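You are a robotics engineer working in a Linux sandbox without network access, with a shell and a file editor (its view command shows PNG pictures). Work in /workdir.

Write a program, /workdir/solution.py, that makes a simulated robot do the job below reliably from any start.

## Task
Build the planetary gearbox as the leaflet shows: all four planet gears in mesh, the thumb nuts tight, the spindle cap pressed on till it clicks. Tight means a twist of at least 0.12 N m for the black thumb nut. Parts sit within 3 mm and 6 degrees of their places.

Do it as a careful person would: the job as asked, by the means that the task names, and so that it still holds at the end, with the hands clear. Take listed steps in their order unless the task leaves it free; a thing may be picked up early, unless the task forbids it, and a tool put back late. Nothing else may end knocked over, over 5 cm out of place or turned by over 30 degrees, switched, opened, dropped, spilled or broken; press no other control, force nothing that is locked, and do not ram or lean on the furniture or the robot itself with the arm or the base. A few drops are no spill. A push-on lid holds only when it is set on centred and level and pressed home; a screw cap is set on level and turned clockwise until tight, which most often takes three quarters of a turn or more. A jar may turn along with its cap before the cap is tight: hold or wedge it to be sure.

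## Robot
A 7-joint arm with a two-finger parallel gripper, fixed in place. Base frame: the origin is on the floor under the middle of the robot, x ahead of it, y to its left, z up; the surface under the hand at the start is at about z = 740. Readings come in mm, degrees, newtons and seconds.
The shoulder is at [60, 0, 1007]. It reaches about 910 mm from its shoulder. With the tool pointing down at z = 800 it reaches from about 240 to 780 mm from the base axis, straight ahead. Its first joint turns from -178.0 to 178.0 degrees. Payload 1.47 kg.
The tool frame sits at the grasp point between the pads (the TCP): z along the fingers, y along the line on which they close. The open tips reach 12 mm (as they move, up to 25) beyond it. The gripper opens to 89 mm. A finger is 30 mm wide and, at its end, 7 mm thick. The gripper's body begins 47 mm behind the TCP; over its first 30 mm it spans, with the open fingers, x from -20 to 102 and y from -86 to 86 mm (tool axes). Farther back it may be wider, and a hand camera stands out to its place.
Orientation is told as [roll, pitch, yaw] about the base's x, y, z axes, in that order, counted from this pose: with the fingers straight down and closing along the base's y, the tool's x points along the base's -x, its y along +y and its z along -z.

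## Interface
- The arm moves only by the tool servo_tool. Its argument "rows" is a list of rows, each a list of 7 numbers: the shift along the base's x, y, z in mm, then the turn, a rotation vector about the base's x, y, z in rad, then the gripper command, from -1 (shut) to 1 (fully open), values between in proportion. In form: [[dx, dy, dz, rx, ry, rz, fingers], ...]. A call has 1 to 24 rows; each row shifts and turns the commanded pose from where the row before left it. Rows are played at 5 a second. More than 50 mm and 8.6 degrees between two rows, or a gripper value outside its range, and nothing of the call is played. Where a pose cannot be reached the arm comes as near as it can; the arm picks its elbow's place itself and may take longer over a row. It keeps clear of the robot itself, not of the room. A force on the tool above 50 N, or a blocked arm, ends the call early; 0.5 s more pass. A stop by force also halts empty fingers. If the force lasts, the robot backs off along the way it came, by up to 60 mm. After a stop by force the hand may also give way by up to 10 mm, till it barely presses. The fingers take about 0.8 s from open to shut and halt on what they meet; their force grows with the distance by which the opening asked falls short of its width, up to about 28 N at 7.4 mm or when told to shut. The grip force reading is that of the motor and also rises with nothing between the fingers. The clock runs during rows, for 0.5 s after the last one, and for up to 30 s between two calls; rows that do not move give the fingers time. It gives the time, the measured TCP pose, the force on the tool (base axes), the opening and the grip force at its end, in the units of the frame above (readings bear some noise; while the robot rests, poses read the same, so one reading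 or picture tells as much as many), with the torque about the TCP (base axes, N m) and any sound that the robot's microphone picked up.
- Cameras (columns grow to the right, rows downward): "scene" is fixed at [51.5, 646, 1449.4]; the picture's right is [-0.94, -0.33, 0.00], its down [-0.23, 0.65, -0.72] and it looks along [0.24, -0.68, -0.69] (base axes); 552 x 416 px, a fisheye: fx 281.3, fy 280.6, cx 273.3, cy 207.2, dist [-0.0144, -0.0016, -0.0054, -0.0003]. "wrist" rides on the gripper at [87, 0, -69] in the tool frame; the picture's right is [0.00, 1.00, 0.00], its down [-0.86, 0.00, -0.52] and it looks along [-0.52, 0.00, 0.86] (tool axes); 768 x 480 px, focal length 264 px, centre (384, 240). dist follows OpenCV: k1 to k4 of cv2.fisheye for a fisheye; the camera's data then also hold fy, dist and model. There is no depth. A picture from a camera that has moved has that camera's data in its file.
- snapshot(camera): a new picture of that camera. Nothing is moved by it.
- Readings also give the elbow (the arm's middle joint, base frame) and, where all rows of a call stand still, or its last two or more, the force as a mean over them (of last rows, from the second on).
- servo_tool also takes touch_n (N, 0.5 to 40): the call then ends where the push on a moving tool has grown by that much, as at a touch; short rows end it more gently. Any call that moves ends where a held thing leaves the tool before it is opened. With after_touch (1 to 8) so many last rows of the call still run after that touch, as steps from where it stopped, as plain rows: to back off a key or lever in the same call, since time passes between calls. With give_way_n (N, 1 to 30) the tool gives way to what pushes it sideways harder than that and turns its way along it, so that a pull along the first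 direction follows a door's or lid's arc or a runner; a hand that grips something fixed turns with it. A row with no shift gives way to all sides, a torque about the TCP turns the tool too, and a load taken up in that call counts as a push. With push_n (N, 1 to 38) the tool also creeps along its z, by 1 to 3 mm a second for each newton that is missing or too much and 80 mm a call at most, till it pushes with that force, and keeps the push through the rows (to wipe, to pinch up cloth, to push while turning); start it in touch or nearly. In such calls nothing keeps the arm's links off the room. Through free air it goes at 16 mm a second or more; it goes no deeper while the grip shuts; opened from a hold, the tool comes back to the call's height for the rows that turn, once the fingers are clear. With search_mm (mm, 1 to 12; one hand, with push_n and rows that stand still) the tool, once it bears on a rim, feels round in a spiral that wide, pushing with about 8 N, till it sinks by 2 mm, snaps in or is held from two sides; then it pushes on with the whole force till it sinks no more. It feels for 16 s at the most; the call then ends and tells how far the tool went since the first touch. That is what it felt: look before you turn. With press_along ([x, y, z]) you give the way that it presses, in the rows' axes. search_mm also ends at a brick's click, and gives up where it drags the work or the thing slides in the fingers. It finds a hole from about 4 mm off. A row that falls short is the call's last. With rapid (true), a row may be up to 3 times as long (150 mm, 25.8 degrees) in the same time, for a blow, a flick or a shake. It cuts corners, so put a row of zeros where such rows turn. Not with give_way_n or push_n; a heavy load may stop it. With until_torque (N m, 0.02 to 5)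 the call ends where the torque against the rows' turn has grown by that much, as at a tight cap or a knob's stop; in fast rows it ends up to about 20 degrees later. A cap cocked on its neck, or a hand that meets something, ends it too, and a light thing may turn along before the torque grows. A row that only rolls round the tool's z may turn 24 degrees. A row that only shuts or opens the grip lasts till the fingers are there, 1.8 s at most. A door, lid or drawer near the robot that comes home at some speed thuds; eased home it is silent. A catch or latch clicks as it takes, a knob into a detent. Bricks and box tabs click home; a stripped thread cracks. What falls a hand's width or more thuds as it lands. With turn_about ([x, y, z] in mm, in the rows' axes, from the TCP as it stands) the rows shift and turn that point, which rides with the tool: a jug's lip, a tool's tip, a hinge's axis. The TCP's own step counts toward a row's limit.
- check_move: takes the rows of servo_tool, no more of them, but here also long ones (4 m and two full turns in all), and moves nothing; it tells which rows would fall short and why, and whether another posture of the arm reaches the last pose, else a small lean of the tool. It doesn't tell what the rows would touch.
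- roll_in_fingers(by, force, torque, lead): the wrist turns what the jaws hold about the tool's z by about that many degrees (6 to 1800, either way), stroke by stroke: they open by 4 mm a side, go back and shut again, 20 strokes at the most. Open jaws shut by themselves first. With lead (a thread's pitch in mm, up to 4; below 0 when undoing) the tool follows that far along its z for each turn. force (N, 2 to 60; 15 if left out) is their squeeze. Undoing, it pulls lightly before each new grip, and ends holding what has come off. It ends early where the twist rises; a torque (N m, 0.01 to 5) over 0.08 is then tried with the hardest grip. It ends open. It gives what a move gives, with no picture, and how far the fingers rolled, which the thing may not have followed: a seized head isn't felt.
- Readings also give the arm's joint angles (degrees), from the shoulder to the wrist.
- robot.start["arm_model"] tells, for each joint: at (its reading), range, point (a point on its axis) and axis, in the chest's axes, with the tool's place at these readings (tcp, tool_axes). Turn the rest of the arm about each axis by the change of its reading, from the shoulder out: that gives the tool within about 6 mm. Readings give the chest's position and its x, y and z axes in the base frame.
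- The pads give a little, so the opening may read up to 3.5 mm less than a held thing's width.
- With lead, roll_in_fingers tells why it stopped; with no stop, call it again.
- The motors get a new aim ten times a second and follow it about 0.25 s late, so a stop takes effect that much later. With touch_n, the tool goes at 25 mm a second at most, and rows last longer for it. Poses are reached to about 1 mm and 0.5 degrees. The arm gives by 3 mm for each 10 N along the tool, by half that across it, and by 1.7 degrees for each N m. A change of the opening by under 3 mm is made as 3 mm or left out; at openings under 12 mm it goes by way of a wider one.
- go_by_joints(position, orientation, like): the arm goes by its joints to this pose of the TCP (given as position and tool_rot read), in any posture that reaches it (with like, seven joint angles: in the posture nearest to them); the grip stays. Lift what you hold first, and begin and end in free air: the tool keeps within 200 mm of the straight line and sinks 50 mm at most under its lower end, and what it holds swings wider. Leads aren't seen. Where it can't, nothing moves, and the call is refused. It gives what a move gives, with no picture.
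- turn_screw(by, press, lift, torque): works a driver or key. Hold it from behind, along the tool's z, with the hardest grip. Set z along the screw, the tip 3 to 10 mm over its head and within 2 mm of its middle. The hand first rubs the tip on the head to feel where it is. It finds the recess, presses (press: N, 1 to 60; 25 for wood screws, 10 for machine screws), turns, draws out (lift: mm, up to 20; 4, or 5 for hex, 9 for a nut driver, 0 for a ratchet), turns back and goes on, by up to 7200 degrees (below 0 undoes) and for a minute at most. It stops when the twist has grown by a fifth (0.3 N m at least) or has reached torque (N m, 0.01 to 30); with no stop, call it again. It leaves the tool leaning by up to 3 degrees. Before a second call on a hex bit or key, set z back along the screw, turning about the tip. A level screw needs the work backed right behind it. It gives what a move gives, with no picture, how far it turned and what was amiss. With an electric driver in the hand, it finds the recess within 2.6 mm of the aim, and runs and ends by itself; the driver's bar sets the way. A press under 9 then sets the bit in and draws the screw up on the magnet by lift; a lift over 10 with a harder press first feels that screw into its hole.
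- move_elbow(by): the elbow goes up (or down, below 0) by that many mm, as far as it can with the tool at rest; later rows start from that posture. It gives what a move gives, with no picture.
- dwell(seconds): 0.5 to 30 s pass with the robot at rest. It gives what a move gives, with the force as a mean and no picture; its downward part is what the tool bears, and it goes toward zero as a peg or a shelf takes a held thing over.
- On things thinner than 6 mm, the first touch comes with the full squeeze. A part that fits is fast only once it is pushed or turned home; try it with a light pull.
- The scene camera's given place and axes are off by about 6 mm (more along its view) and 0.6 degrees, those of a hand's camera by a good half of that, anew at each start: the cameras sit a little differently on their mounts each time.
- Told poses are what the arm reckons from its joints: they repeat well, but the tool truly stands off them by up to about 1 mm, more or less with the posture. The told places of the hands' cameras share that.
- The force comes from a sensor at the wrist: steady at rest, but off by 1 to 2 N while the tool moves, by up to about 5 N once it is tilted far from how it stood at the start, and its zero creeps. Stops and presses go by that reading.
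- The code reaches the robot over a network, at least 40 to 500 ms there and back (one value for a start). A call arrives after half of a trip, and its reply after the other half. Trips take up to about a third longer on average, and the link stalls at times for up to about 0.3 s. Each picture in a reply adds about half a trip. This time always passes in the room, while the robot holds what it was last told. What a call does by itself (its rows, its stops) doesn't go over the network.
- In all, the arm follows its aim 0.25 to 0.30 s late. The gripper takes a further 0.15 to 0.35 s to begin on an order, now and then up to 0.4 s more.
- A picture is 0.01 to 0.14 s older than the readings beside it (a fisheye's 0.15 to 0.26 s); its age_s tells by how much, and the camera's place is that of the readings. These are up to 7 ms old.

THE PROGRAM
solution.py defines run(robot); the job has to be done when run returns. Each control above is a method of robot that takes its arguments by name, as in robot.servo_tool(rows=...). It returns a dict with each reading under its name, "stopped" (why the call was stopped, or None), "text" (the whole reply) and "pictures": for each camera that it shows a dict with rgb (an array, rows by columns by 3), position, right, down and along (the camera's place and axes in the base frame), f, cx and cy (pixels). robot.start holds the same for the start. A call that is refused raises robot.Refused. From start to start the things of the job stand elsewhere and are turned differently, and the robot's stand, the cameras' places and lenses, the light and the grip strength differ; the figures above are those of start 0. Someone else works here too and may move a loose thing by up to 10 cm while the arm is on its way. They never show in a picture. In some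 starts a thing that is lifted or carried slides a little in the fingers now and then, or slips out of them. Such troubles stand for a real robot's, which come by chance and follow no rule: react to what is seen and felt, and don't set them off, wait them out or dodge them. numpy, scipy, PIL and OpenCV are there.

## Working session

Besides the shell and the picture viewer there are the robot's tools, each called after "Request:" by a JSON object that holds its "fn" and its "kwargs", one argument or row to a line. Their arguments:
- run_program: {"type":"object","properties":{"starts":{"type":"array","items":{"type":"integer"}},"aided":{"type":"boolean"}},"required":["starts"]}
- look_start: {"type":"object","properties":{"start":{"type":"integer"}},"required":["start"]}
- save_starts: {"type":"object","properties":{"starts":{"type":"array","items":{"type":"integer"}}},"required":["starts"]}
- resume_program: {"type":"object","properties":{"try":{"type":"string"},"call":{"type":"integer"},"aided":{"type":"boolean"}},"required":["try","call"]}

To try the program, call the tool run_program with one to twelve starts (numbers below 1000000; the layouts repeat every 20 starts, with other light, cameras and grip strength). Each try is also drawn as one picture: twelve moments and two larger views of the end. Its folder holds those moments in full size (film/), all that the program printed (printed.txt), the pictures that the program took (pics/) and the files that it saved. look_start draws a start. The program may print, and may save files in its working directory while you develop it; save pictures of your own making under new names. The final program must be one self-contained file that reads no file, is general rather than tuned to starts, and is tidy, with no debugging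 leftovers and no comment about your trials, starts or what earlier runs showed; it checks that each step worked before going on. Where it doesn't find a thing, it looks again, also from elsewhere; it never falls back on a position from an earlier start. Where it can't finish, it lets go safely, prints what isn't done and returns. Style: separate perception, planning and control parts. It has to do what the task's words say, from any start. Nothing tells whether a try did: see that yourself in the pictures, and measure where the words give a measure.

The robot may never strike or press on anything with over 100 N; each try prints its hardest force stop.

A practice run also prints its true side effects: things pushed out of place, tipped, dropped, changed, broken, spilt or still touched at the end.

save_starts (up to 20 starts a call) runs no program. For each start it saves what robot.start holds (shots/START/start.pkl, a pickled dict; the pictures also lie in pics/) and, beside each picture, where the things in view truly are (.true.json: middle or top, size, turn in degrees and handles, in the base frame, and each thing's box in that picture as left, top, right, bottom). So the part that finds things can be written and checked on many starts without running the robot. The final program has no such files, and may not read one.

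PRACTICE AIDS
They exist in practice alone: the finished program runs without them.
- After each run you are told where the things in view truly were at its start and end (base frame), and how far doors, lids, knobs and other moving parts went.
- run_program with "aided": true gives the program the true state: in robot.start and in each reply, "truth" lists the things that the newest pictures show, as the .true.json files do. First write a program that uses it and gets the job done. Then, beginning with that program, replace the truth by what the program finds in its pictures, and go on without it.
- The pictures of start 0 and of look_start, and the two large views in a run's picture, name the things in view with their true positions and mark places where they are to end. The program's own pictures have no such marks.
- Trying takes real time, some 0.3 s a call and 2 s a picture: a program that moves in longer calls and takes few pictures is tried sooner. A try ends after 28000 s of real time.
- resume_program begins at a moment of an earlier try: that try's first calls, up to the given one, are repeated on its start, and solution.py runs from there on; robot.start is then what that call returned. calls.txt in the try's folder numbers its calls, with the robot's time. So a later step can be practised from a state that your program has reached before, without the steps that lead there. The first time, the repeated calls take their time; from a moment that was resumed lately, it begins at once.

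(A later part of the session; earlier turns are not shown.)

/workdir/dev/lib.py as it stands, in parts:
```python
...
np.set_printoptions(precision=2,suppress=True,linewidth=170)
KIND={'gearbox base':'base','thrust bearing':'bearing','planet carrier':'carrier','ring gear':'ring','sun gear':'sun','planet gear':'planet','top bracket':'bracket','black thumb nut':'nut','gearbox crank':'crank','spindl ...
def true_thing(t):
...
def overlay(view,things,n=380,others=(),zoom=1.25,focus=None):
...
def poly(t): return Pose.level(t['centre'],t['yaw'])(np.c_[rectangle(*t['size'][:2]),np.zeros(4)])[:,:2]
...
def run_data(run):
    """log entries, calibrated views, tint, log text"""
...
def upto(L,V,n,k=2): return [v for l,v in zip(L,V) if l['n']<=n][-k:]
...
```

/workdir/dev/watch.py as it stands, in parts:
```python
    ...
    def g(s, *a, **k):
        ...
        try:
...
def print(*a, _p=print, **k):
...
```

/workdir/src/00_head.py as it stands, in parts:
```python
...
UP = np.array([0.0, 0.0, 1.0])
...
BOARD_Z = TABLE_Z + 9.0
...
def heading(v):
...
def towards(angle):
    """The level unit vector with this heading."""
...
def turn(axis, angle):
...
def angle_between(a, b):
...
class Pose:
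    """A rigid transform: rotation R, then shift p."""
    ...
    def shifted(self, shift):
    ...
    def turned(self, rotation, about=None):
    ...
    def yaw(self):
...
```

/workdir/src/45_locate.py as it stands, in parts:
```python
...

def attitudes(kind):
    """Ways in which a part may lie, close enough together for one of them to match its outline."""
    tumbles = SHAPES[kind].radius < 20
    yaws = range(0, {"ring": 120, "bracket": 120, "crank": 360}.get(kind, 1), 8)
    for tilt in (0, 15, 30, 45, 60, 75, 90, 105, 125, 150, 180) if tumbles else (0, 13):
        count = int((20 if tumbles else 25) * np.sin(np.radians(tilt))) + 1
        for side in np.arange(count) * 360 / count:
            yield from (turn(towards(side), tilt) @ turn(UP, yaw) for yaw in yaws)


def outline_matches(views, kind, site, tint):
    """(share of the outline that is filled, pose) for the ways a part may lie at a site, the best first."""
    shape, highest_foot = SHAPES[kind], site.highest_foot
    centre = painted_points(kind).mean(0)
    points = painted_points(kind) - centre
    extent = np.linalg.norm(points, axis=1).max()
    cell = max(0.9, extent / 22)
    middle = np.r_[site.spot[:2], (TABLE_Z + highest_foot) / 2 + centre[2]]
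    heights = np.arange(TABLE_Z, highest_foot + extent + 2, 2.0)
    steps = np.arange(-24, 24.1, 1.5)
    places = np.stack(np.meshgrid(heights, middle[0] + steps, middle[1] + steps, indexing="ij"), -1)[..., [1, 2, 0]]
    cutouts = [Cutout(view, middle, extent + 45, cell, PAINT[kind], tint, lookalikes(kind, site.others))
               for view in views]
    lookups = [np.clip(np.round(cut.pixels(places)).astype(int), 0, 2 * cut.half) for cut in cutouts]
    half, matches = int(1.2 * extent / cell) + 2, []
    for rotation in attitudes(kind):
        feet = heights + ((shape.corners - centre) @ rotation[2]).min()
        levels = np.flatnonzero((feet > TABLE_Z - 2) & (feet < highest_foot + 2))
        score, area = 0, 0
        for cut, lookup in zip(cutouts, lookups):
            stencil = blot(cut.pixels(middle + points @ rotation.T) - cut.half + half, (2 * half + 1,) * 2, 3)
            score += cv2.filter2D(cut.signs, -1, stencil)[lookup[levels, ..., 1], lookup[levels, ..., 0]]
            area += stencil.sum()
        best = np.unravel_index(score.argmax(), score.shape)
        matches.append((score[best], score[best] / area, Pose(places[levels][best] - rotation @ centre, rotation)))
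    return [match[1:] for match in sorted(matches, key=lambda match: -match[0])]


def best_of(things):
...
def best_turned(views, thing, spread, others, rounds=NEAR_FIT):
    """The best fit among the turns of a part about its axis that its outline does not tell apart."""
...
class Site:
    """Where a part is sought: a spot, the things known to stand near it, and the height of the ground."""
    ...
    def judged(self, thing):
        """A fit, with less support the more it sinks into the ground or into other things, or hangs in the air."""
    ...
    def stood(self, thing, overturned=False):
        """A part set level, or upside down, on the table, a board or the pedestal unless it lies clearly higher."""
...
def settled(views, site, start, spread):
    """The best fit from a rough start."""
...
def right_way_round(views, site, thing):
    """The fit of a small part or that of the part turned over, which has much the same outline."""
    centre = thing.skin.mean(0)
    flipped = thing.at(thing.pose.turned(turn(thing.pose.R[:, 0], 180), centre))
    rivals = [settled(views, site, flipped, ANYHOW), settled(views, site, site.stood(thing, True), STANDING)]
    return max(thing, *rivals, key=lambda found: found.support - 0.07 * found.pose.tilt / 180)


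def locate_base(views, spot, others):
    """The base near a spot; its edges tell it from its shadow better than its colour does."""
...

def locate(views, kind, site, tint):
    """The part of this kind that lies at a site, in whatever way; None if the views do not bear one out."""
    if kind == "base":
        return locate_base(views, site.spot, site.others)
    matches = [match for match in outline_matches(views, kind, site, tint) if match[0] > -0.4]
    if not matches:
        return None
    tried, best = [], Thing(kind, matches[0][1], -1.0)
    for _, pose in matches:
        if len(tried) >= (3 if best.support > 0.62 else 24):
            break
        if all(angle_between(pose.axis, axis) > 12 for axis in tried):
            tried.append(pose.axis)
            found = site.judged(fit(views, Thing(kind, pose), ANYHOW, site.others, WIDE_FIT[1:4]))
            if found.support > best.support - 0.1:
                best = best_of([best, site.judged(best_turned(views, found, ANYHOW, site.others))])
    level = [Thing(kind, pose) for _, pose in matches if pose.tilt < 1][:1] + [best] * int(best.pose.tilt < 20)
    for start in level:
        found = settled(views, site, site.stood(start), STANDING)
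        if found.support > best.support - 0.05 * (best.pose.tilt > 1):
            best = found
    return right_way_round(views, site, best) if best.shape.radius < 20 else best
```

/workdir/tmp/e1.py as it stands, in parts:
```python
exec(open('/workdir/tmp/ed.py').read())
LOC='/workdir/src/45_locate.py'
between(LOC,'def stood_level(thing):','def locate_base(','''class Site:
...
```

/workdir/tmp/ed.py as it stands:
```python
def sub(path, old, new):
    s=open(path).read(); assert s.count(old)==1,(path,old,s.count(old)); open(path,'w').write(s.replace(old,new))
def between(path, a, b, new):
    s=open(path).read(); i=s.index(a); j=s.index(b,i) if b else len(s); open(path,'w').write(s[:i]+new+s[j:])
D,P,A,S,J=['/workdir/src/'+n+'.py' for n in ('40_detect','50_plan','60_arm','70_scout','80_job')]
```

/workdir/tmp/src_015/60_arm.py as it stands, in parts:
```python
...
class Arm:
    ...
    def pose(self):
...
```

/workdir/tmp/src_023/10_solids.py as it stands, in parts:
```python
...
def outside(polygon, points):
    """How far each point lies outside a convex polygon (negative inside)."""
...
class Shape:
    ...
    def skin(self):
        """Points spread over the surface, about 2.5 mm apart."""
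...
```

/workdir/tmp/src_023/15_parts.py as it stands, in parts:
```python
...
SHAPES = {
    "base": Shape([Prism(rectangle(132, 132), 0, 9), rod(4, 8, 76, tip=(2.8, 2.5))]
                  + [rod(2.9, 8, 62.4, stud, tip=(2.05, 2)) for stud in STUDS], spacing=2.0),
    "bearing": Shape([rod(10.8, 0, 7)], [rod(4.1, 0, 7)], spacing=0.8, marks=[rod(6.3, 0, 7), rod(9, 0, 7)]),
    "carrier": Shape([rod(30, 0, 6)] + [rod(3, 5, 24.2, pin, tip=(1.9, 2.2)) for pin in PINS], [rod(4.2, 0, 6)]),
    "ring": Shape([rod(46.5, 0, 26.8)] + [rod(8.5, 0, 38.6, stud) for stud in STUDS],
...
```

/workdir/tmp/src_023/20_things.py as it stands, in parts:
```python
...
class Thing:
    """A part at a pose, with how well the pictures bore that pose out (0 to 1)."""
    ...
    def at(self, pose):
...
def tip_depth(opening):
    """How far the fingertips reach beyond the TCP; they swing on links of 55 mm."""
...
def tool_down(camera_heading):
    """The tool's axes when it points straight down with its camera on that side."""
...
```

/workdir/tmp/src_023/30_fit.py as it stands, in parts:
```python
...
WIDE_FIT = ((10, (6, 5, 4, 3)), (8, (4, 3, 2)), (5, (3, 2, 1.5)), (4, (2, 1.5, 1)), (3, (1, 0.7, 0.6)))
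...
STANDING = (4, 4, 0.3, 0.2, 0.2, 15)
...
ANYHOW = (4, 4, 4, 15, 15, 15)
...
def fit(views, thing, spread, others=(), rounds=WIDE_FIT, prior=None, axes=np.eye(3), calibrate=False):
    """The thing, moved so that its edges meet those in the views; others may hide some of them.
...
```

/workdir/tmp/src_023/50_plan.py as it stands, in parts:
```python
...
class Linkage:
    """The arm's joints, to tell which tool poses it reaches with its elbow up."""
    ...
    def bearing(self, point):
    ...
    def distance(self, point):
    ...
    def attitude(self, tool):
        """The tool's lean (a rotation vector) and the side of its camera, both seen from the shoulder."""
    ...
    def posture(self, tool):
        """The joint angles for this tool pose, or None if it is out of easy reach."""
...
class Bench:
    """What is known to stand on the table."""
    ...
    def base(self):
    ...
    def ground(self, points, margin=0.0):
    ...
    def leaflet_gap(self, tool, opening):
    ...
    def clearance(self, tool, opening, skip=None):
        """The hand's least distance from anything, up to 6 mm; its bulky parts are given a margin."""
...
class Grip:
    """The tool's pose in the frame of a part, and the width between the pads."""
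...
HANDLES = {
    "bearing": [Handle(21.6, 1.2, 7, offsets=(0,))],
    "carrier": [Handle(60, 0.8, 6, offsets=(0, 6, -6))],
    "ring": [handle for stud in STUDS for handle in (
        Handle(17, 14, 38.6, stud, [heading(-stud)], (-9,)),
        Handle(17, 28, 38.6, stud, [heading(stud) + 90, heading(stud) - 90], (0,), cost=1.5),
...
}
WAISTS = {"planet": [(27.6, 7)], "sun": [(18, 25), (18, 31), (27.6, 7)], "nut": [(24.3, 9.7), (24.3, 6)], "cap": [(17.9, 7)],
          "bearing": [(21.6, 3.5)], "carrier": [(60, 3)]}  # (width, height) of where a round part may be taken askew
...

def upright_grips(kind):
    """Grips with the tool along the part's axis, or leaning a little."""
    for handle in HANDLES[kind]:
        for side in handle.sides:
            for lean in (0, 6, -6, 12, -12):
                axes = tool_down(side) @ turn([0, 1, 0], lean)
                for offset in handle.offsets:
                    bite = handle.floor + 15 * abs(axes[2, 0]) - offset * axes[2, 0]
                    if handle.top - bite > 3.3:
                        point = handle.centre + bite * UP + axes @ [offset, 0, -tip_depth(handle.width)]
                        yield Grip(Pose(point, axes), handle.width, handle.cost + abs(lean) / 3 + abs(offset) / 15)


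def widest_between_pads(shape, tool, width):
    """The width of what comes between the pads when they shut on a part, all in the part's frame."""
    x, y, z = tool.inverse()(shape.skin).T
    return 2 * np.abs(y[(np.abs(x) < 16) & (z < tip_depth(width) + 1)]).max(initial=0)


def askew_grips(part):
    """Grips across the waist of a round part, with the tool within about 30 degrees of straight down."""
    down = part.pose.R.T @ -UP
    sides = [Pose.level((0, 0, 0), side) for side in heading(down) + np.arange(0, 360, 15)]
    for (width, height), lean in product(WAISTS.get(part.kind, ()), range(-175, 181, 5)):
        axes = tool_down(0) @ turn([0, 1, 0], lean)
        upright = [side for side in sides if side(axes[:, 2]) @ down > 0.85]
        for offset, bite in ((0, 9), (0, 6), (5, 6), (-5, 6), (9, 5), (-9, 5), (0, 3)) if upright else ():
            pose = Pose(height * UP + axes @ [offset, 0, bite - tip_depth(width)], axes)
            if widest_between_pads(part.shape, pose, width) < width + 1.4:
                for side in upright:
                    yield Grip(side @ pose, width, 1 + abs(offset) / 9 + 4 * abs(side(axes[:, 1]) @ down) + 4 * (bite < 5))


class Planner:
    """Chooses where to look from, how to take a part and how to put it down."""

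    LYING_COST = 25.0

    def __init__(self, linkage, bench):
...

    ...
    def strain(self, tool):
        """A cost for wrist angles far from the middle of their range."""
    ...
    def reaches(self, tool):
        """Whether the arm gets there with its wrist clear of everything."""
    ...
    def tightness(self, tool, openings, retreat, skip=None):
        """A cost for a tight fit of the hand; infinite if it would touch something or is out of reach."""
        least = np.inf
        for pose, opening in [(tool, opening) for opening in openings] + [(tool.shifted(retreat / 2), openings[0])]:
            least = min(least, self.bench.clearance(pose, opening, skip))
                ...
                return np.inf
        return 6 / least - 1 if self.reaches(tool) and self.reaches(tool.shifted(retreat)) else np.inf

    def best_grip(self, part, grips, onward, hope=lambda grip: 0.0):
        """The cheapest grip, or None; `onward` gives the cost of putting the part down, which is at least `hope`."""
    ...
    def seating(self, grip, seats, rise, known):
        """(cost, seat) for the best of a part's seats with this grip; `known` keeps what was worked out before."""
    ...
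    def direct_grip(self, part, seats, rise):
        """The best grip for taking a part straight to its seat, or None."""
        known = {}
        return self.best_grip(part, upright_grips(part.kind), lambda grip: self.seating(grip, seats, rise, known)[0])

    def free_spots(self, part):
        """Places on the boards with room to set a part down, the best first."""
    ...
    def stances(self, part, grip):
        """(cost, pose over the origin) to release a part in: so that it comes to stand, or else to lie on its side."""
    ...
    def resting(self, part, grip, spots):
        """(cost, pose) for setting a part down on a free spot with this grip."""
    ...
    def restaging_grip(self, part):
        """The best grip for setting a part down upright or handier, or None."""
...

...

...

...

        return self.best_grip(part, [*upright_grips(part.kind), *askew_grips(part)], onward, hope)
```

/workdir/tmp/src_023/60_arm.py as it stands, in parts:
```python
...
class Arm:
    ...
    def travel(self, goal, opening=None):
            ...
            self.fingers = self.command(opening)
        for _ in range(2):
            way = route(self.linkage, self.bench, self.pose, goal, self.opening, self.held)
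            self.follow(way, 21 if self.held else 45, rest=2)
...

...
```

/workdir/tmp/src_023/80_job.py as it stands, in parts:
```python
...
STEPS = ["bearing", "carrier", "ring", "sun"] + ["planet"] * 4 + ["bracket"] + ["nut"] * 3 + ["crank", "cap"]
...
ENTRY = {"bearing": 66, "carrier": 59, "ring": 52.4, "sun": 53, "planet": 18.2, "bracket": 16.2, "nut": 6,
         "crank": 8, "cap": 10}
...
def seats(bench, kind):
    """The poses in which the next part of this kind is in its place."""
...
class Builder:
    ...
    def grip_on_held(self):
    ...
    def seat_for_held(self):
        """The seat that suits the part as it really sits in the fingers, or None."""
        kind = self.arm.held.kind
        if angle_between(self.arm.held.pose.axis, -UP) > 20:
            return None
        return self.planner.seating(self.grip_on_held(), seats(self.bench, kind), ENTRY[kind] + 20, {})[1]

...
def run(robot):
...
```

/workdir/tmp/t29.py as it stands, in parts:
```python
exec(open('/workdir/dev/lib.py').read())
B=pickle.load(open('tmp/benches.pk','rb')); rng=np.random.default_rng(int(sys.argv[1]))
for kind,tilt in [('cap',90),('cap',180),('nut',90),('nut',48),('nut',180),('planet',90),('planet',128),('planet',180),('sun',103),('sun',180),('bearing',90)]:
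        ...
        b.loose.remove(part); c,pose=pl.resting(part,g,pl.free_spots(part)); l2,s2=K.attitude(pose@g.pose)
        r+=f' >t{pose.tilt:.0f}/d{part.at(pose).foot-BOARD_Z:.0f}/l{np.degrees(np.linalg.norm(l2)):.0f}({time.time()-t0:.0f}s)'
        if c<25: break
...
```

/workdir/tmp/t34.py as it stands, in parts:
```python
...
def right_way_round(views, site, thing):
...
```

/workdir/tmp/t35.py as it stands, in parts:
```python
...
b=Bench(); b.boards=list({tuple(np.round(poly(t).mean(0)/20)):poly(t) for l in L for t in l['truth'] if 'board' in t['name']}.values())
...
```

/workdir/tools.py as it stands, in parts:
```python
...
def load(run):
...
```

View /workdir/tmp/a.png

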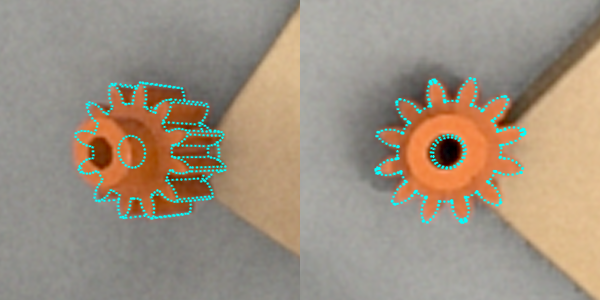

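```bash
cd /workdir && cat > tmp/e2.py <<'E'
exec(open('/workdir/tmp/ed.py').read())
LOC='/workdir/src/45_locate.py'
sub(LOC,'''    centre = thing.skin.mean(0)
    flipped = thing.at(thing.pose.turned(turn(thing.pose.R[:, 0], 180), centre))
''','''    skin = thing.shape.skin
    rim = skin[np.linalg.norm(skin[:, :2], axis=1) > 0.9 * thing.shape.radius, 2]
    flipped = thing.at(thing.pose @ Pose((rim.min() + rim.max()) * UP, turn([1, 0, 0], 180)))
''')
sub(LOC,'found.support - 0.07 * found.pose.tilt / 180','found.support - 0.05 * found.pose.tilt / 180')
E
python tmp/e2.py; python tmp/t35.py | tail -1;  python tmp/t33.py | awk '{split($0,a,"|"); print}' | grep -vE "e[01]\.[0-9] " 
```

```text
[127.54 473.18 748.16] 734.943729537669 154.27424586051166 0.5124299192681855 [np.float64(5.432971438898406), np.float64(509.7314775993964)]
104 #552 old z743 t65 s0.47 | true z747.0 t0 d61 | mid z768.0 t63 s0.26 e72.9 2.1s
104 #586 old z762 t66 s0.47 | true z747.0 t0 d71 | mid z767.6 t61 s0.30 e71.6 2.1s
118 #387 old z784 t49 s0.51 | true z788.0 t79 d35 | mid z839.1 t127 s0.30 e82.1 2.0s
118 #766 old z782 t62 s0.58 | true z803.0 t0 d31 | mid z799.9 t87 s0.23 e9.5 2.0s
118 #774 old z743 t62 s0.55 | true z787.0 t73 d52 | mid z821.2 t54 s0.17 e71.9 2.2s
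118 #848 old z734 t0 s0.7 | true z803.0 t0 d53 | mid z759.4 t44 s0.19 e64.8 2.4s
118 #872 old z780 t100 s0.46 | true z803.0 t0 d31 | mid z795.1 t64 s0.18 e12.9 2.3s
118 #894 old z734 t0 s0.7 | true z803.0 t0 d54 | mid z757.8 t59 s0.27 e70.1 2.0s
118 #918 old z777 t96 s0.59 | true z803.0 t0 d30 | mid z798.9 t89 s0.27 e10.4 1.8s
118 #944 old z734 t0 s0.7 | true z803.0 t0 d52 | mid z755.7 t60 s0.19 e73.0 2.0s
```

```bash
cd /workdir && cat >> tmp/t35.py <<'E'
site=Site(spot,[],b.ground); M=outline_matches(W,'planet',site,tint)
print([(round(float(s),2),round(p.tilt)) for s,p in M[:12]])
def show(tag,t): print(tag,t.middle,round(t.pose.tilt),round(t.support,2))
thing=r
flipped = thing.at(thing.pose @ Pose(13.7 * UP, turn([1, 0, 0], 180))); show('flip0',flipped)
f=fit(W,flipped,ANYHOW,(),WIDE_FIT[1:4]); show('wide',f); f=best_turned(W,f,ANYHOW,()); show('turned',f); show('judged',site.judged(f))
f=best_turned(W,flipped,ANYHOW,()); show('near',f); show('judged',site.judged(f))
cv2.imwrite('tmp/a.png',np.hstack([overlay(v,[f],300,zoom=2) for v in W]))
E
python tmp/t35.py | tail -7
```

```text
[(0.68, 15), (0.72, 150), (0.64, 0), (0.67, 15), (0.66, 30), (0.62, 45), (0.66, 105), (0.63, 125), (0.59, 125), (0.58, 125), (0.59, 15), (0.62, 90)]
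flip0 [125.22 476.33 756.26] 26 0.51
wide [125.46 476.42 756.52] 28 0.77
turned [125.46 476.41 756.56] 28 0.73
judged [125.46 476.41 756.56] 28 0.73
near [125.46 476.41 756.55] 28 0.73
judged [125.46 476.41 756.55] 28 0.73
```

```bash
cd /workdir && cat > tmp/e3.py <<'E'
exec(open('/workdir/tmp/ed.py').read())
LOC='/workdir/src/45_locate.py'
between(LOC,'def right_way_round(','def locate_base(','''def flipped(thing):
    """A round part turned over about its widest section, which leaves its outline much the same."""
    skin = thing.shape.skin
    rim = skin[np.linalg.norm(skin[:, :2], axis=1) > 0.9 * thing.shape.radius, 2]
    return thing.at(thing.pose @ Pose((rim.min() + rim.max()) * UP, turn([1, 0, 0], 180)))


def rough_fits(views, kind, site, poses):
    """Fits from the likeliest poses with different axes: a few if one of them is good, else many."""
    axes, fits, best = [], [], -1.0
    for pose in poses:
        if len(fits) >= (3 if best > 0.62 else 24):
            break
        if all(angle_between(pose.axis, axis) > 12 for axis in axes):
            axes.append(pose.axis)
            fits.append(fit(views, Thing(kind, pose), ANYHOW, site.others, WIDE_FIT[1:4]))
            best = max(best, site.judged(fits[-1]).support)
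    return sorted((found for found in fits if found.support > best - 0.1), key=lambda found: -found.support)


''')
between(LOC,'    matches = [match for match in outline_matches(views, kind, site',None,'''    poses = [pose for share, pose in outline_matches(views, kind, site, tint) if share > -0.4]
    if not poses:
        return None
    rough, small = rough_fits(views, kind, site, poses), SHAPES[kind].radius < 20
    askew = [site.judged(best_turned(views, found, ANYHOW, site.others)) for found in rough[:5]]
    askew += [settled(views, site, flipped(found), ANYHOW) for found in rough[:2] if small]
    best = max(askew, key=lambda found: found.support - 0.05 * found.pose.tilt / 180)
    starts = [Thing(kind, pose) for pose in poses if pose.tilt < 1][:1] + [best] * int(best.pose.tilt < 20)
    level = [settled(views, site, site.stood(start), STANDING) for start in starts]
    overturned = [settled(views, site, site.stood(best, True), STANDING)] if small else []
    return max([best, *level, *overturned], key=lambda found: found.support + 0.04 * (found.pose.tilt < 1)
               + 0.03 * (found.pose.tilt > 179) - 0.04 * found.pose.tilt / 180)
''')
E
python tmp/e3.py; python tmp/t35.py | sed -n 3p;  python tmp/t33.py | grep -vE "e[01]\.[0-9] "|cut -c1-110; sed -i 's/^_rw=.*/MARG=[]/; /^def right_way_round/,/^    return max/d' tmp/t34.py; time python tmp/t34.py 015 017 | cut -c1-100
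```

```text
[125.47 476.4  756.56] 739.9137966592084 28.464300479551518 0.7331778242919028 [np.float64(9.19790521160516), np.float64(513.4702482088203)]
104 #552 old z743 t65 s0.47 | true z747.0 t0 d61 | mid z768.0 t63 s0.26 e72.9 2.0s
104 #586 old z762 t66 s0.47 | true z747.0 t0 d71 | mid z768.3 t61 s0.30 e71.6 2.1s
118 #387 old z784 t49 s0.51 | true z788.0 t79 d35 | mid z839.1 t127 s0.30 e82.1 1.7s
118 #766 old z782 t62 s0.58 | true z803.0 t0 d31 | mid z796.5 t13 s0.19 e9.0 1.6s
118 #774 old z743 t62 s0.55 | true z787.0 t73 d52 | mid z820.9 t55 s0.17 e71.7 1.6s
118 #848 old z734 t0 s0.7 | true z803.0 t0 d53 | mid z755.8 t180 s0.16 e72.5 1.9s
118 #872 old z780 t100 s0.46 | true z803.0 t0 d31 | mid z795.1 t64 s0.18 e12.9 1.8s
118 #894 old z734 t0 s0.7 | true z803.0 t0 d54 | mid z756.1 t59 s0.21 e72.4 2.0s
118 #918 old z777 t96 s0.59 | true z803.0 t0 d30 | mid z798.9 t89 s0.27 e10.4 1.6s
118 #944 old z734 t0 s0.7 | true z803.0 t0 d52 | mid z755.7 t60 s0.19 e73.0 1.8s
329
58 63 planet 0.66 0.73 152 28 13.9 -1
bearing 24 median -1.0 [('41', 78, 0.79, 0, -1.0), ('42', 79, 0.8, 0, -1.0), ('45', 79, 0.69, 0, -1.
sun 23 median -1.0 [('41', 58, 0.76, 0, -1.0), ('42', 59, 0.75, 0, -1.0), ('45', 59, 0.64, 0, -1.0),
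planet 92 median -1.0 [('41', 62, 0.7, 27, -1.0), ('41', 66, 0.73, 0, -1.0), ('41', 70, 0.74, 0, -1.
nut 72 median -1.0 [('41', 38, 0.74, 0, -1.0), ('41', 42, 0.72, 47, -1.0), ('41', 46, 0.76, 0, -1.0)
cap 24 median -1.0 [('41', 34, 0.73, 1, -1.0), ('42', 35, 0.77, 0, -1.0), ('45', 35, 0.67, 0, -1.0),
real	4m1.663s
user	7m51.238s
sys	0m1.741s
```

```bash
cd /workdir && cat > tmp/e4.py <<'E'
exec(open('/workdir/tmp/ed.py').read())
LOC='/workdir/src/45_locate.py'
between(LOC,'def attitudes(kind):','def outline_matches(','''def attitudes(kind, tilts):
    """Ways in which a part may lie at these tilts, close enough together for one of them to match its outline."""
    for tilt in tilts:
        count = int(22 * np.sin(np.radians(tilt))) + 1
        yaws = range(0, {"ring": 120, "bracket": 120, "crank": 360}.get(kind, 1), 8 if tilt < 20 else 15)
        for side in np.arange(count) * 360 / count:
            yield from (turn(towards(side), tilt) @ turn(UP, yaw) for yaw in yaws)


''')
sub(LOC,'def outline_matches(views, kind, site, tint):','def outline_matches(views, kind, site, tint, tilts):')
sub(LOC,'in attitudes(kind):','in attitudes(kind, tilts):')
sub(LOC,'''def locate(views, kind, site, tint):
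    """The part of this kind that lies at a site, in whatever way; None if the views do not bear one out."""
    if kind == "base":
        return locate_base(views, site.spot, site.others)
    poses = [pose for share, pose in outline_matches(views, kind, site, tint) if share > -0.4]
''','''def locate_tilted(views, kind, site, tint, tilts):
    """The best fit of a part that lies at about one of these tilts, or None if its paint is not there."""
    poses = [pose for share, pose in outline_matches(views, kind, site, tint, tilts) if share > -0.4]
''')
open(LOC,'a').write('''

def locate(views, kind, site, tint):
    """The part of this kind that lies at a site, in whatever way, or None.  Large parts seldom lie far from level."""
    if kind == "base":
        return locate_base(views, site.spot, site.others)
    slight, steep = (0, 14), (30, 45, 60, 75, 90, 105, 125, 150, 180)
    if SHAPES[kind].radius < 20:
        return locate_tilted(views, kind, site, tint, slight + steep)
    found = locate_tilted(views, kind, site, tint, slight)
    if found and found.support < 0.55:
        return best_of([found, locate_tilted(views, kind, site, tint, steep) or found])
    return found
''')
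E
python tmp/e4.py; cat > tmp/t36.py <<'E'
exec(open('/workdir/dev/lib.py').read())
from multiprocessing import Pool
def one(a):
    s,k,n0=a; L,V,tint,txt=run_data(f'023_start{s}'); out=[]; b=Bench(); b.boards=list({tuple(np.round(poly(t).mean(0)/20)):poly(t) for l in L for t in l['truth'] if 'board' in t['name']}.values())
    for m in list(re.finditer(r'#(\d+)\] == inspect \(%s, \[([^\]]*)\]\) -> (.*)'%k,txt)):
        n,spot=int(m[1]),np.array(m[2].split(),float)
        if n<n0 or len(out)>3 or 'None' not in m[3]: continue
        l=[l for l in L if l['n']<=n][-1]; T=[t for t in l['truth'] if KIND.get(t['name'])==k]
        d=np.linalg.norm(np.array(T[0]['centre'][:2])-spot[:2]) if T else 999
        if d>70: out.append(f'{s} #{n} far {d:.0f}'); continue
        oth=[true_thing(x) for x in l['truth'] if x['name'] in KIND and KIND[x['name']]!=k and x.get('tilt',0)<5 and np.linalg.norm(np.array(x['centre'][:2])-spot[:2])<150]
        t0=time.time(); r=locate(upto(L,V,n),k,Site(spot,oth,b.ground),tint)
        out.append(f"{s} #{n} {k} d{d:.0f} true {T[0]['centre']} t{T[0].get('tilt')} -> "+('None' if r is None else f"{r.middle} t{r.pose.tilt:.0f} s{r.support:.2f}")+f' {time.time()-t0:.0f}s')
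        if r: pickle.dump((k,r.pose.p,r.pose.R),open(f'tmp/odd{s}.pk','wb'))
    return out
with Pool(2) as p: print('\n'.join(sum(p.map(one,[(104,'crank',100),(106,'crank',100),(101,'ring',100),(103,'ring',100),(119,'carrier',90)]),[])))
E
time python tmp/t36.py
```

```text
104 #725 far 118
106 #727 crank d13 true [625.0, 292.0, 751.0] t92 -> [623.22 304.3  753.31] t92 s0.74 11s
106 #737 crank d19 true [625.0, 292.0, 751.0] t92 -> [623.36 304.52 753.72] t92 s0.74 12s
106 #749 crank d11 true [625.0, 292.0, 751.0] t92 -> [623.32 304.45 753.78] t92 s0.75 12s
101 #193 far 108
101 #197 far 79
101 #207 ring d32 true [545.0, 340.0, 822.0] t0 -> [541.06 330.92 816.95] t0 s0.27 10s
101 #211 ring d65 true [545.0, 340.0, 822.0] t0 -> [505.97 329.25 800.03] t0 s0.18 11s
103 #178 ring d7 true [443.0, 505.0, 763.0] t173 -> [451.07 506.37 764.68] t173 s0.71 8s
103 #198 far 74
103 #210 ring d58 true [443.0, 505.0, 763.0] t173 -> [446.51 534.1  792.3 ] t92 s0.20 8s
119 #124 carrier d9 true [534.0, 343.0, 773.0] t121 -> [533.21 343.96 773.03] t121 s0.73 6s
119 #128 far 127
119 #134 carrier d8 true [534.0, 343.0, 773.0] t121 -> [533.36 344.08 773.4 ] t121 s0.72 6s
119 #140 carrier d32 true [534.0, 343.0, 773.0] t121 -> [533.18 343.9  773.1 ] t121 s0.72 6s
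real	0m56.321s
user	1m33.950s
sys	0m1.025s
```

```bash
cd /workdir && cat > tmp/e5.py <<'E'
exec(open('/workdir/tmp/ed.py').read())
between(P,'WAISTS = {','def upright_grips','''
# The width and the middle of each round section at which a part may be taken askew.
WAISTS = {"planet": [(27.6, 7 * UP)], "sun": [(18, 25 * UP), (18, 31 * UP), (27.6, 7 * UP)], "cap": [(17.9, 7 * UP)],
          "nut": [(24.3, 9.7 * UP), (24.3, 6 * UP)], "bearing": [(21.6, 3.5 * UP)], "carrier": [(60, 3 * UP)],
          "crank": [(15, (30, 0, 21)), (15, (30, 0, 27))]}

# The tilt from which a part still falls back upright.
STEADY = {"planet": 40, "sun": 25, "nut": 15, "cap": 25, "bearing": 40, "carrier": 40, "crank": 20}


''')
sub(P,'''def upright_grips(kind):
    """Grips with the tool along the part's axis, or leaning a little."""''','''def upright_grips(kind, leans=(0, 6, -6, 12, -12)):
    """Grips with the tool along the part's axis, or leaning a little."""''')
sub(P,'for lean in (0, 6, -6, 12, -12):\n                axes','for lean in leans:\n                axes')
between(P,'def askew_grips(part):','class Planner:','''def askew_grips(part):
    """Grips across a waist of a part, with the tool within about 30 degrees of straight down."""
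    down = part.pose.R.T @ -UP
    attitudes = [tool_down(side) @ turn([0, 1, 0], lean)
                 for side in heading(down) + np.arange(0, 360, 15) for lean in range(-175, 181, 5)]
    attitudes = [axes for axes in attitudes if axes[:, 2] @ down > 0.85]
    bites = (0, 9), (0, 6), (5, 6), (-5, 6), (9, 5), (-9, 5), (0, 3)
    for (width, middle), axes, (offset, bite) in product(WAISTS.get(part.kind, ()), attitudes, bites):
        pose = Pose(middle + axes @ [offset, 0, bite - tip_depth(width)], axes)
        if widest_between_pads(part.shape, pose, width) < width + 1.4:
            yield Grip(pose, width, 1 + abs(offset) / 9 + 4 * abs(axes[:, 1] @ down) + 4 * (bite < 5))


''')
sub(P,'''        return self.best_grip(part, [*upright_grips(part.kind), *askew_grips(part)], onward, hope)''','''        grips = [*upright_grips(part.kind, (0, 6, -6, 12, -12, 20, -20, 30, -30)), *askew_grips(part)]
        return self.best_grip(part, grips, onward, hope)''')
sub(P,"attitudes = [tool_down(side) @ turn([0, 1, 0], lean)\n                 for","choices = [tool_down(side) @ turn([0, 1, 0], lean)\n               for")
sub(P,"attitudes = [axes for axes in attitudes if","choices = [axes for axes in choices if")
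sub(P,"()), attitudes, bites)","()), choices, bites)")
E
python tmp/e5.py; grep -E "ring" runs/023_start116/log.txt | grep -E "==|!!" | cut -c1-200 | head -12; cat > tmp/t37.py <<'E'
exec(open('/workdir/dev/lib.py').read())
def bench_of(run,n):
    L,V,tint,txt=run_data(run); b=Bench(); b.boards=list({tuple(np.round(poly(t).mean(0)/20)):poly(t) for l in L for t in l['truth'] if 'board' in t['name']}.values())
    lf=[poly(t) for l in L for t in l['truth'] if 'leaf' in t['name']]; b.leaflet=lf[0]
    T={}
    for l in L:
        if n-40<=l['n']<=n:
            for t in l['truth']:
                if t['name'] in KIND: T[(t['name'],*np.round(np.array(t['centre'])/15))]=t
    th=[true_thing(t) for t in T.values() if t.get('tilt',0)<30]
    b.built=[t for t in th if t.kind=='base'][:1]; b.loose=[t for t in th if t.kind!='base']
    s=int(run.split('start')[1])%20
    return b,Planner(Linkage(pickle.load(open(f'shots/{s}/start.pkl','rb'))),b),txt
def plan(b,pl,part):
    b.loose=[t for t in b.loose if t.kind!=part.kind]+[part]; t0=time.time(); g=pl.restaging_grip(part); K=pl.linkage
    if not g: print(part.kind,'NO GRIP',K.distance(part.middle),outside(b.leaflet,part.middle),time.time()-t0); return
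    c,pose=pl.resting(part,g,pl.free_spots(part)); tool=part.pose@g.pose; ln,sd=K.attitude(tool); l2,s2=K.attitude(pose@g.pose)
    print(f"{part.kind}(t{part.pose.tilt:.0f} w{g.width} ln{np.degrees(np.linalg.norm(ln)):.0f} sd{sd:.0f} cl{b.clearance(tool,g.opening,part):.1f} -> tip{pose.tilt:.0f} drop{part.at(pose).foot-BOARD_Z:.1f} ln{np.degrees(l2).round()} sd{s2:.0f} {time.time()-t0:.1f}s)")
if __name__=='__main__':
  for s,n in ((106,749),(119,140),(103,178)):
    b,pl,txt=bench_of(f'023_start{s}',n); k,p,R=pickle.load(open(f'tmp/odd{s}.pk','rb')); plan(b,pl,Thing(k,Pose(p,R)))
  b,pl,txt=bench_of('023_start116',120); m=re.findall(r'<ring p\[([^\]]*)\] yaw(\S+) tilt(\S+)',txt)[-1]; print(m)
  plan(b,pl,Thing('ring',Pose.level(np.array(m[0].split(),float),float(m[1]))))
E
sed -i 's/(103,178)/(106,749)/' tmp/t37.py; python tmp/t37.py
```

```text
[95s #54] == inspect (ring, [316.95 667.17]) -> None  cpu0.4
[112s #66] == inspect (ring, [383.7  736.06]) -> <ring p[383.29 736.54 739.47] yaw77.4 tilt0.1 s0.79>  cpu0.8
[112s #66] == find  -> <ring p[383.29 736.54 739.47] yaw77.4 tilt0.1 s0.79>  cpu1.9
[154s #90] == inspect (bearing, [310.95 395.17]) -> <bearing p[310.85 394.88 755.36] yaw-1.7 tilt0.6 s0.80>  cpu0.7
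[154s #90] == find  -> <bearing p[310.85 394.88 755.36] yaw-1.7 tilt0.6 s0.80>  cpu0.8
[255s #143] == choose (bearing) -> (<bearing p[310.85 394.88 755.36] yaw-1.7 tilt0.6 s0.80>, <grip w22 c0.0 lean0 p[ 0.   0.  26.3]>, True)  cpu0.3
[259s #145] == seen bearing [ 0.3 -0.3 -0. ] [-0.  -0.  -0.7] s0.74
[285s #158] == seen bearing [ 0.1  0.1 -0.8] [-0.5  0.6  0.1] s0.82
[285s #158] == put_on   TRUTH base [523.0, 373.0, 778.0] y130 t0; bearing [523.0, 373.0, 753.0] y-64 t0 cpu0.3
[344s #189] !! SETBACK the hand cannot get at the ring
[354s #195] == inspect (ring, [381.32 736.03]) -> <ring p[383.23 736.54 739.47] yaw77.3 tilt0.2 s0.79>  cpu1.1
[354s #195] == find  -> <ring p[383.23 736.54 739.47] yaw77.3 tilt0.2 s0.79>  cpu1.2
crank NO GRIP 640.2715832858783 113.20901314860025 0.9238073825836182
carrier(t121 w60 ln31 sd2 cl5.0 -> tip40 drop7.2 ln[50. -7.  0.] sd-98 0.6s)
crank NO GRIP 640.2715832858783 113.20901314860025 0.7325172424316406
('383.31 736.6  739.51', '77.3', '0.1')
ring NO GRIP 804.2478761202917 117.2684194128947 1.3156633377075195
```

```bash
cd /workdir && cat > tmp/t38.py <<'E'
__name__='x'; exec(open('/workdir/tmp/t37.py').read())
def why(b,pl,part,grips,N=14):
    b.loose=[t for t in b.loose if t.kind!=part.kind]+[part]; K=pl.linkage; R=[]
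    for g in grips:
        tool=part.pose@g.pose; ln,sd=K.attitude(tool)
        R.append((pl.strain(tool),round(g.cost,1),np.round(np.degrees(ln[:2])).tolist(),round(sd),round(K.distance(tool.p)),'cl',round(min(b.clearance(tool,o,part) for o in (g.opening,g.width)),1),'leaf',round(b.leaflet_gap(tool,g.opening)),'reach',K.posture(tool) is not None,K.posture(tool.shifted(-30*tool.axis)) is not None,'st',len(list(pl.stances(part,g)))))
    print(len(R))
    for r in sorted(R,key=lambda r:(-(r[0]<99)-(r[6]>0.4)-r[10]-r[11]-(r[13]>0),r[0]))[:N]: print(*r)
b,pl,txt=bench_of('023_start116',120); part=Thing('ring',Pose.level([383.31,736.6,739.51],77.3))
why(b,pl,part,list(upright_grips('ring',(0,6,-6,12,-12,20,-20,30,-30))))
b,pl,txt=bench_of('023_start106',749); k,p,R=pickle.load(open('tmp/odd106.pk','rb')); part=Thing(k,Pose(p,R)); print(part.pose.R, part.foot)
why(b,pl,part,list(askew_grips(part)))
E
python tmp/t38.py
```

```text
96Traceback (most recent call last):
  File "/workdir/tmp/t38.py", line 10, in <module>
    why(b,pl,part,list(upright_grips('ring',(0,6,-6,12,-12,20,-20,30,-30))))
    ~~~^^^^^^^^^^^^^^^^^^^^^^^^^^^^^^^^^^^^^^^^^^^^^^^^^^^^^^^^^^^^^^^^^^^^^
  File "/workdir/tmp/t38.py", line 8, in why
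    for r in sorted(R,key=lambda r:(-(r[0]<99)-(r[6]>0.4)-r[10]-r[11]-(r[13]>0),r[0]))[:N]: print(*r)
             ~~~~~~^^^^^^^^^^^^^^^^^^^^^^^^^^^^^^^^^^^^^^^^^^^^^^^^^^^^^^^^^^^^^^^^^^^
  File "/workdir/tmp/t38.py", line 8, in <lambda>
    for r in sorted(R,key=lambda r:(-(r[0]<99)-(r[6]>0.4)-r[10]-r[11]-(r[13]>0),r[0]))[:N]: print(*r)
                                    ^^^^^^^^^^
TypeError: The numpy boolean negative, the `-` operator, is not supported, use the `~` operator or the logical_not function instead.
```

```bash
cd /workdir && sed -i 's/(-(r\[0\]<99)-(r\[6\]>0.4)-r\[10\]-r\[11\]-(r\[13\]>0),r\[0\])/(-sum(map(int,[r[0]<99,r[6]>0.4,r[10],r[11],r[13]>0])),r[0])/; s/N=14/N=9/' tmp/t38.py; python tmp/t38.py
```

```text
96
0.33172921725113275 8.2 [3.0, -20.0] 7 787 cl 6.0 leaf 109 reach True True st 2
0.5251602044217913 7.3 [14.0, -14.0] 45 752 cl 1.6 leaf 10 reach True True st 2
0.5455601630321076 8.2 [-15.0, -14.0] -47 758 cl 6.0 leaf 47 reach True True st 2
2.100738813985794 8.2 [-15.0, -14.0] 133 758 cl 6.0 leaf 47 reach True True st 2
2.1607165268149577 9.8 [14.0, -14.0] -135 752 cl 1.6 leaf 10 reach True True st 2
0.3147437464007543 4.6 [8.0, -9.0] 44 754 cl 6.0 leaf 16 reach False True st 2
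0.9349104407944406 10.6 [21.0, -21.0] 45 749 cl 0.3 leaf 8 reach True True st 2
1.9561137927016556 7.1 [8.0, -9.0] -136 754 cl 6.0 leaf 16 reach False True st 2
2.564070082585493 13.1 [21.0, -21.0] -135 749 cl 0.3 leaf 8 reach True True st 2
[[ 0.13 -0.06  0.99]
 [-0.98  0.16  0.14]
 [-0.17 -0.98 -0.04]] 740.6394349095517
468
0.033150192511476155 2.0 [1.0, 2.0] -17 650 cl -5.7 leaf 44 reach True True st 1
0.033512149413712125 1.6 [1.0, 2.0] -17 646 cl -6.5 leaf 47 reach True True st 1
0.03369042965305651 2.0 [1.0, 2.0] -17 645 cl -5.5 leaf 49 reach True True st 1
0.03395906845905 5.0 [1.0, 2.0] -17 642 cl -3.3 leaf 51 reach True True st 1
0.03396953372983784 1.0 [1.0, 2.0] -17 642 cl -6.3 leaf 50 reach True True st 1
0.033980004338397415 1.0 [1.0, 2.0] -17 642 cl -9.3 leaf 50 reach True True st 1
0.034062251501092454 1.6 [1.0, 2.0] -17 641 cl -6.3 leaf 51 reach True True st 1
0.036082154623482174 2.0 [-1.0, -3.0] -17 649 cl -5.1 leaf 52 reach True True st 1
0.036438827796186325 1.6 [-1.0, -3.0] -17 645 cl -6.2 leaf 54 reach True True st 1
```

```bash
cd /workdir && cat > tmp/e6.py <<'E'
exec(open('/workdir/tmp/ed.py').read())
between(P,'def upright_grips(kind','def widest_between_pads','')
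sub(P,'def askew_grips(part):','''def upright_grips(kind):
    """Grips with the tool along the part's axis or leaning a little; on large parts, for long reach, also leaning more."""
    shape = SHAPES[kind]
    for handle, lean in product(HANDLES[kind], (0, 6, -6, 12, -12) + (20, -20, 30, -30) * int(shape.radius > 20)):
        for side in handle.sides:
            axes = tool_down(side) @ turn([0, 1, 0], lean)
            steep, slope = abs(lean) > 12, axes[2, 0]
            for offset in handle.offsets + (11 * np.sign(slope),) * steep:
                bite = handle.floor + 15 * abs(slope) - offset * slope
                pose = Pose(handle.centre + bite * UP + axes @ [offset, 0, -tip_depth(handle.width)], axes)
                if handle.top - bite > 3.3 - 0.5 * steep and not (
                        steep and widest_between_pads(shape, pose, handle.width) > handle.width + 1.4):
                    yield Grip(pose, handle.width, handle.cost + abs(lean) / 3 + abs(offset) / 15 + 12 * steep)


def askew_grips(part):''')
sub(P,'''        grips = [*upright_grips(part.kind, (0, 6, -6, 12, -12, 20, -20, 30, -30)), *askew_grips(part)]
        return self.best_grip(part, grips, onward, hope)''','''        return self.best_grip(part, [*upright_grips(part.kind), *askew_grips(part)], onward, hope)''')
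sub(J,'-UP) > 20:','-UP) > (20 if SHAPES[kind].radius < 20 else 36):')
E
python tmp/e6.py; cat > tmp/t39.py <<'E'
exec(open('/workdir/dev/lib.py').read())
B=pickle.load(open('tmp/benches.pk','rb')); rng=np.random.default_rng(int(sys.argv[1]))
k,p,Rc=pickle.load(open('tmp/odd106.pk','rb'))
def scene(kind):
    s=int(rng.choice(list(B))); P,T=B[s]; K=Linkage(pickle.load(open(f'shots/{s}/start.pkl','rb'))); b=Bench(); pl=Planner(K,b)
    b.built=[true_thing(t) for t in T if t['name']=='gearbox base']; b.boards=[poly(t) for t in T if 'board' in t['name']]
    i=STEPS.index(kind)
    for k in STEPS[:i]: b.built.append(Thing(k,seats(b,k)[0]))
    b.loose=[Thing(k,Pose(p,R)) for k,p,R in P if k in STEPS[i+1:] and k!=kind]
    lf=[poly(t) for t in T if 'leaf' in t['name']]; b.leaflet=lf[0] if lf else None
    return s,K,b,pl
for kind in dict.fromkeys(STEPS):
  out=[]
  for dist in (760,790,820,850):
   r=''
   for rep in range(4):
    s,K,b,pl=scene(kind)
    for _ in range(999):
        spot=K.shoulder*[1,1,0]+dist*towards(K.bearing(b.base.middle)+rng.uniform(-40,40))
        if (b.leaflet is None or outside(b.leaflet,spot)>110) and all(np.linalg.norm((t.middle-spot)[:2])>t.shape.radius+SHAPES[kind].radius+15 for t in b.things) and all(abs(outside(x,spot))>SHAPES[kind].radius+8 for x in b.boards): break
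    part=Thing(kind,Pose.level(spot+b.ground(spot[None])[0]*UP,rng.uniform(0,360))); b.loose.append(part)
    r+='D' if pl.direct_grip(part,seats(b,kind),ENTRY[kind]+20) else 'r' if pl.restaging_grip(part) else '-'
   out.append(f'{dist}:{r}')
  print(kind,*out,flush=True)
r=''
for rep in range(14):
    s,K,b,pl=scene('crank')
    while True:
        spot=b.base.middle+np.r_[rng.uniform(-200,200,2),0]
        if outside(b.area,spot)<10 and all(np.linalg.norm((t.middle-spot)[:2])>t.shape.radius+25 for t in b.things) and all(abs(outside(x,spot))>42 for x in b.boards): break
    part=Thing('crank',Pose(spot,turn(UP,rng.uniform(0,360))@Rc)); part=part.at(part.pose.shifted((b.ground(spot[None])[0]-part.foot)*UP)); b.loose.append(part); g=pl.restaging_grip(part)
    if g: c,pose=pl.resting(part,g,pl.free_spots(part)); r+=f' t{pose.tilt:.0f}'
    else: r+=' -'
print('crank on side',r)
E
time python tmp/t39.py 1
```

```text
bearing 760:---- 790:---- 820:---- 850:----
carrier 760:DDDD 790:DDDD 820:DDDD 850:----
ring 760:DDDD 790:DDDD 820:DDDD 850:DDDD
Still running in the background as job /tmp/bash_jobs.1000/052dc0932cf1 (pid 8531).
```

```bash
cd /workdir && kill -- -$(cat /tmp/bash_jobs.1000/052dc0932cf1/pid); cat /tmp/bash_jobs.1000/052dc0932cf1/stdout; python - <<'E'
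s=open('/workdir/tmp/t39.py').read()
s=s.replace("for kind in dict.fromkeys(STEPS):","for kind in sys.argv[2:]:").replace("range(4):\n    s,K","range(2):\n    s,K")
s=s.replace("    r+='D' if pl.direct_grip(part,seats(b,kind),ENTRY[kind]+20) else 'r' if pl.restaging_grip(part) else '-'","    t0=time.time(); g=pl.direct_grip(part,seats(b,kind),ENTRY[kind]+20); t1=time.time(); r+=('D' if g else 'r' if pl.restaging_grip(part) else '-')+f'({t1-t0:.0f},{time.time()-t1:.0f})'")
s=s.replace("for rep in range(14):","for rep in range(14*(len(sys.argv)==2)):")
open('/workdir/tmp/t39.py','w').write(s)
E
(timeout 200 python tmp/t39.py 1 carrier ring sun planet > tmp/o1.txt & timeout 200 python tmp/t39.py 1 crank bracket cap nut > tmp/o2.txt; wait); cat tmp/o1.txt tmp/o2.txt
```

```text
bearing 760:---- 790:---- 820:---- 850:----
carrier 760:DDDD 790:DDDD 820:DDDD 850:----
ring 760:DDDD 790:DDDD 820:DDDD 850:DDDD
sun 760:DDDD 790:rrrr 820:rrrr 850:----
carrier 760:D(3,0)D(3,0) 790:D(5,0)D(4,0) 820:D(5,0)D(5,0) 850:-(4,7)-(4,7)
ring 760:D(0,0)D(0,0) 790:D(1,0)D(0,0) 820:D(1,0)D(0,0) 850:D(1,0)D(2,0)
```

```bash
cd /workdir && cat > tmp/t40.py <<'E'
import sys; sys.argv=['x','1','none']
src=open('/workdir/tmp/t39.py').read(); exec(src[:src.index('for kind in sys.argv')])
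import cProfile,pstats,signal
def alarm(*a): raise TimeoutError
signal.signal(signal.SIGALRM,alarm)
for kind,dist in (('crank',760),('sun',790)):
    s,K,b,pl=scene(kind); spot=K.shoulder*[1,1,0]+dist*towards(K.bearing(b.base.middle)-35); part=Thing(kind,Pose.level(spot+740*UP,30)); b.loose.append(part)
    pr=cProfile.Profile(); signal.alarm(40); t0=time.time()
    try: pr.enable(); g=pl.direct_grip(part,seats(b,kind),ENTRY[kind]+20); print('direct',g and g.cost,time.time()-t0); g=g or pl.restaging_grip(part); print(g and g.cost,time.time()-t0)
    except TimeoutError: print('timeout')
    pr.disable(); signal.alarm(0); st=pstats.Stats(pr); 
    for k,v in sorted(st.stats.items(),key=lambda kv:-kv[1][3])[:9]: print('  ',k[2],v[0],round(v[3],1))
E
python tmp/t40.py
```

```text
direct 16.0 5.339609622955322
16.0 5.339646100997925
   direct_grip 1 5.3
   best_grip 1 5.3
   tightness 215 5.1
   clearance 639 5.0
   box_distance 125806 3.0
   <method 'mean' of 'numpy.ndarray' objects> 127738 0.8
   _mean 127738 0.7
   <method 'reduce' of 'numpy.ufunc' objects> 531810 0.7
   __call__ 255562 0.7
direct None 6.958146333694458
1.0 22.03408169746399
   best_grip 2 21.7
   tightness 793 17.1
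   clearance 2347 16.8
   restaging_grip 1 15.1
   box_distance 459228 10.8
   direct_grip 1 7.0
   onward 94 4.0
   resting 62 4.0
   strain 16152 3.4
```

```bash
cd /workdir && cat > tmp/e7.py <<'E'
exec(open('/workdir/tmp/ed.py').read())
sub(P,'''        least = np.inf
        for pose, opening in [(tool''','''        if not self.reaches(tool):
            return np.inf
        least = np.inf
        for pose, opening in [(tool''')
sub(P,"if self.reaches(tool) and self.reaches(tool.shifted(retreat)) else","if self.reaches(tool.shifted(retreat)) else")
sub(P,'''    """Grips with the tool along the part's axis or leaning a little; on large parts, for long reach, also leaning more."""
    shape = SHAPES[kind]
    for handle, lean in product(HANDLES[kind], (0, 6, -6, 12, -12) + (20, -20, 30, -30) * int(shape.radius > 20)):
''','''    """Grips with the tool along the part's axis or leaning a little, and dearer ones that lean more to reach far."""
    shape = SHAPES[kind]
    for handle, lean in product(HANDLES[kind], (0, 6, -6, 12, -12, 20, -20, 30, -30)):
''')
sub(P,'''def askew_grips(part):''','''def fit_for_seating(kind, grip):
    """Whether a part may go to its seat in this grip; a small one is rather set down and taken anew."""
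    return angle_between(grip.pose.axis, -UP) < (19 if SHAPES[kind].radius < 20 else 36)


def askew_grips(part):''')
sub(P,'''        known = {}
        return self.best_grip(part, upright_grips(part.kind), lambda''','''        grips, known = [grip for grip in upright_grips(part.kind) if fit_for_seating(part.kind, grip)], {}
        return self.best_grip(part, grips, lambda''')
sub(J,'''        kind = self.arm.held.kind
        if angle_between(self.arm.held.pose.axis, -UP) > (20 if SHAPES[kind].radius < 20 else 36):
            return None
        return self.planner.seating(self.grip_on_held(), seats''','''        kind, grip = self.arm.held.kind, self.grip_on_held()
        if not fit_for_seating(kind, grip):
            return None
        return self.planner.seating(grip, seats''')
E
python tmp/e7.py; (timeout 400 python tmp/t39.py 1 bearing sun planet nut > tmp/o1.txt & timeout 400 python tmp/t39.py 1 crank bracket cap > tmp/o2.txt; timeout 200 python tmp/t39.py 2 >> tmp/o2.txt; wait); cat tmp/o1.txt tmp/o2.txt
```

```text
bearing 760:r(0,2)r(0,2) 790:r(0,1)r(0,1) 820:r(0,1)r(0,1) 850:-(0,1)-(0,1)
sun 760:D(4,0)D(3,0) 790:r(0,4)r(0,4) 820:r(0,6)r(0,6) 850:-(0,2)-(0,2)
planet 760:D(3,0)D(3,0) 790:r(0,7)r(0,7) 820:r(0,6)r(0,6) 850:-(0,1)-(0,1)
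nut 760:D(5,0)D(4,0) 790:r(0,5)r(0,5) 820:r(0,6)r(0,6) 850:-(0,1)-(0,1)
crank on side 
crank 760:D(1,0)D(2,0) 790:D(2,0)D(2,0) 820:D(2,0)r(0,13) 850:r(0,14)-(0,3)
bracket 760:D(0,0)D(0,0) 790:D(0,0)D(0,0) 820:D(0,0)D(0,0) 850:-(0,0)-(0,0)
cap 760:D(3,0)D(3,0) 790:r(0,6)r(0,6) 820:r(0,5)r(0,5) 850:-(0,1)-(0,1)
crank on side 
crank on side  - t15 t15 t20 t92 t20 t20 t15 t15 t15 t92 t15 t15 t15
```

```bash
cd /workdir && cat runs/02*/log.txt runs/017*/log.txt | grep -E "servo_tool|go_by" | grep -oE "\] +(\{.*\} )?[a-z][^|]{10,70}" | sed -E 's/^\] +(\{.*\} )?//; s/[0-9.]+/N/g' | grep -vE "^(servo_tool|go_by)" | sort | uniq -c | sort -rn | head; grep -h -E "above|block" runs/023_start10[17]/log.txt | cut -c1-600 | head -3
```

```text
   2561 w N N q [N, N, N, N, -N, N, N]   
   1618 w N N q [N, N, N, N, -N, N, -N]   
   1179 w N N q [-N, N, N, N, -N, N, -N]   
    974 w N N q [-N, N, N, N, -N, N, N]   
    523 w N N q [-N, N, -N, N, N, N, -N]   
    330 w N N q [N, -N, N, N, N, N, -N]   
    306 w N N q [N, N, -N, N, N, N, -N]   
    302 w N N q [N, N, -N, N, N, N, N]   
    295 w N N q [-N, -N, N, N, N, N, -N]   
    267 w N N q [N, N, N, N, -N, N, -N] {'stopped in row N': "the 
```

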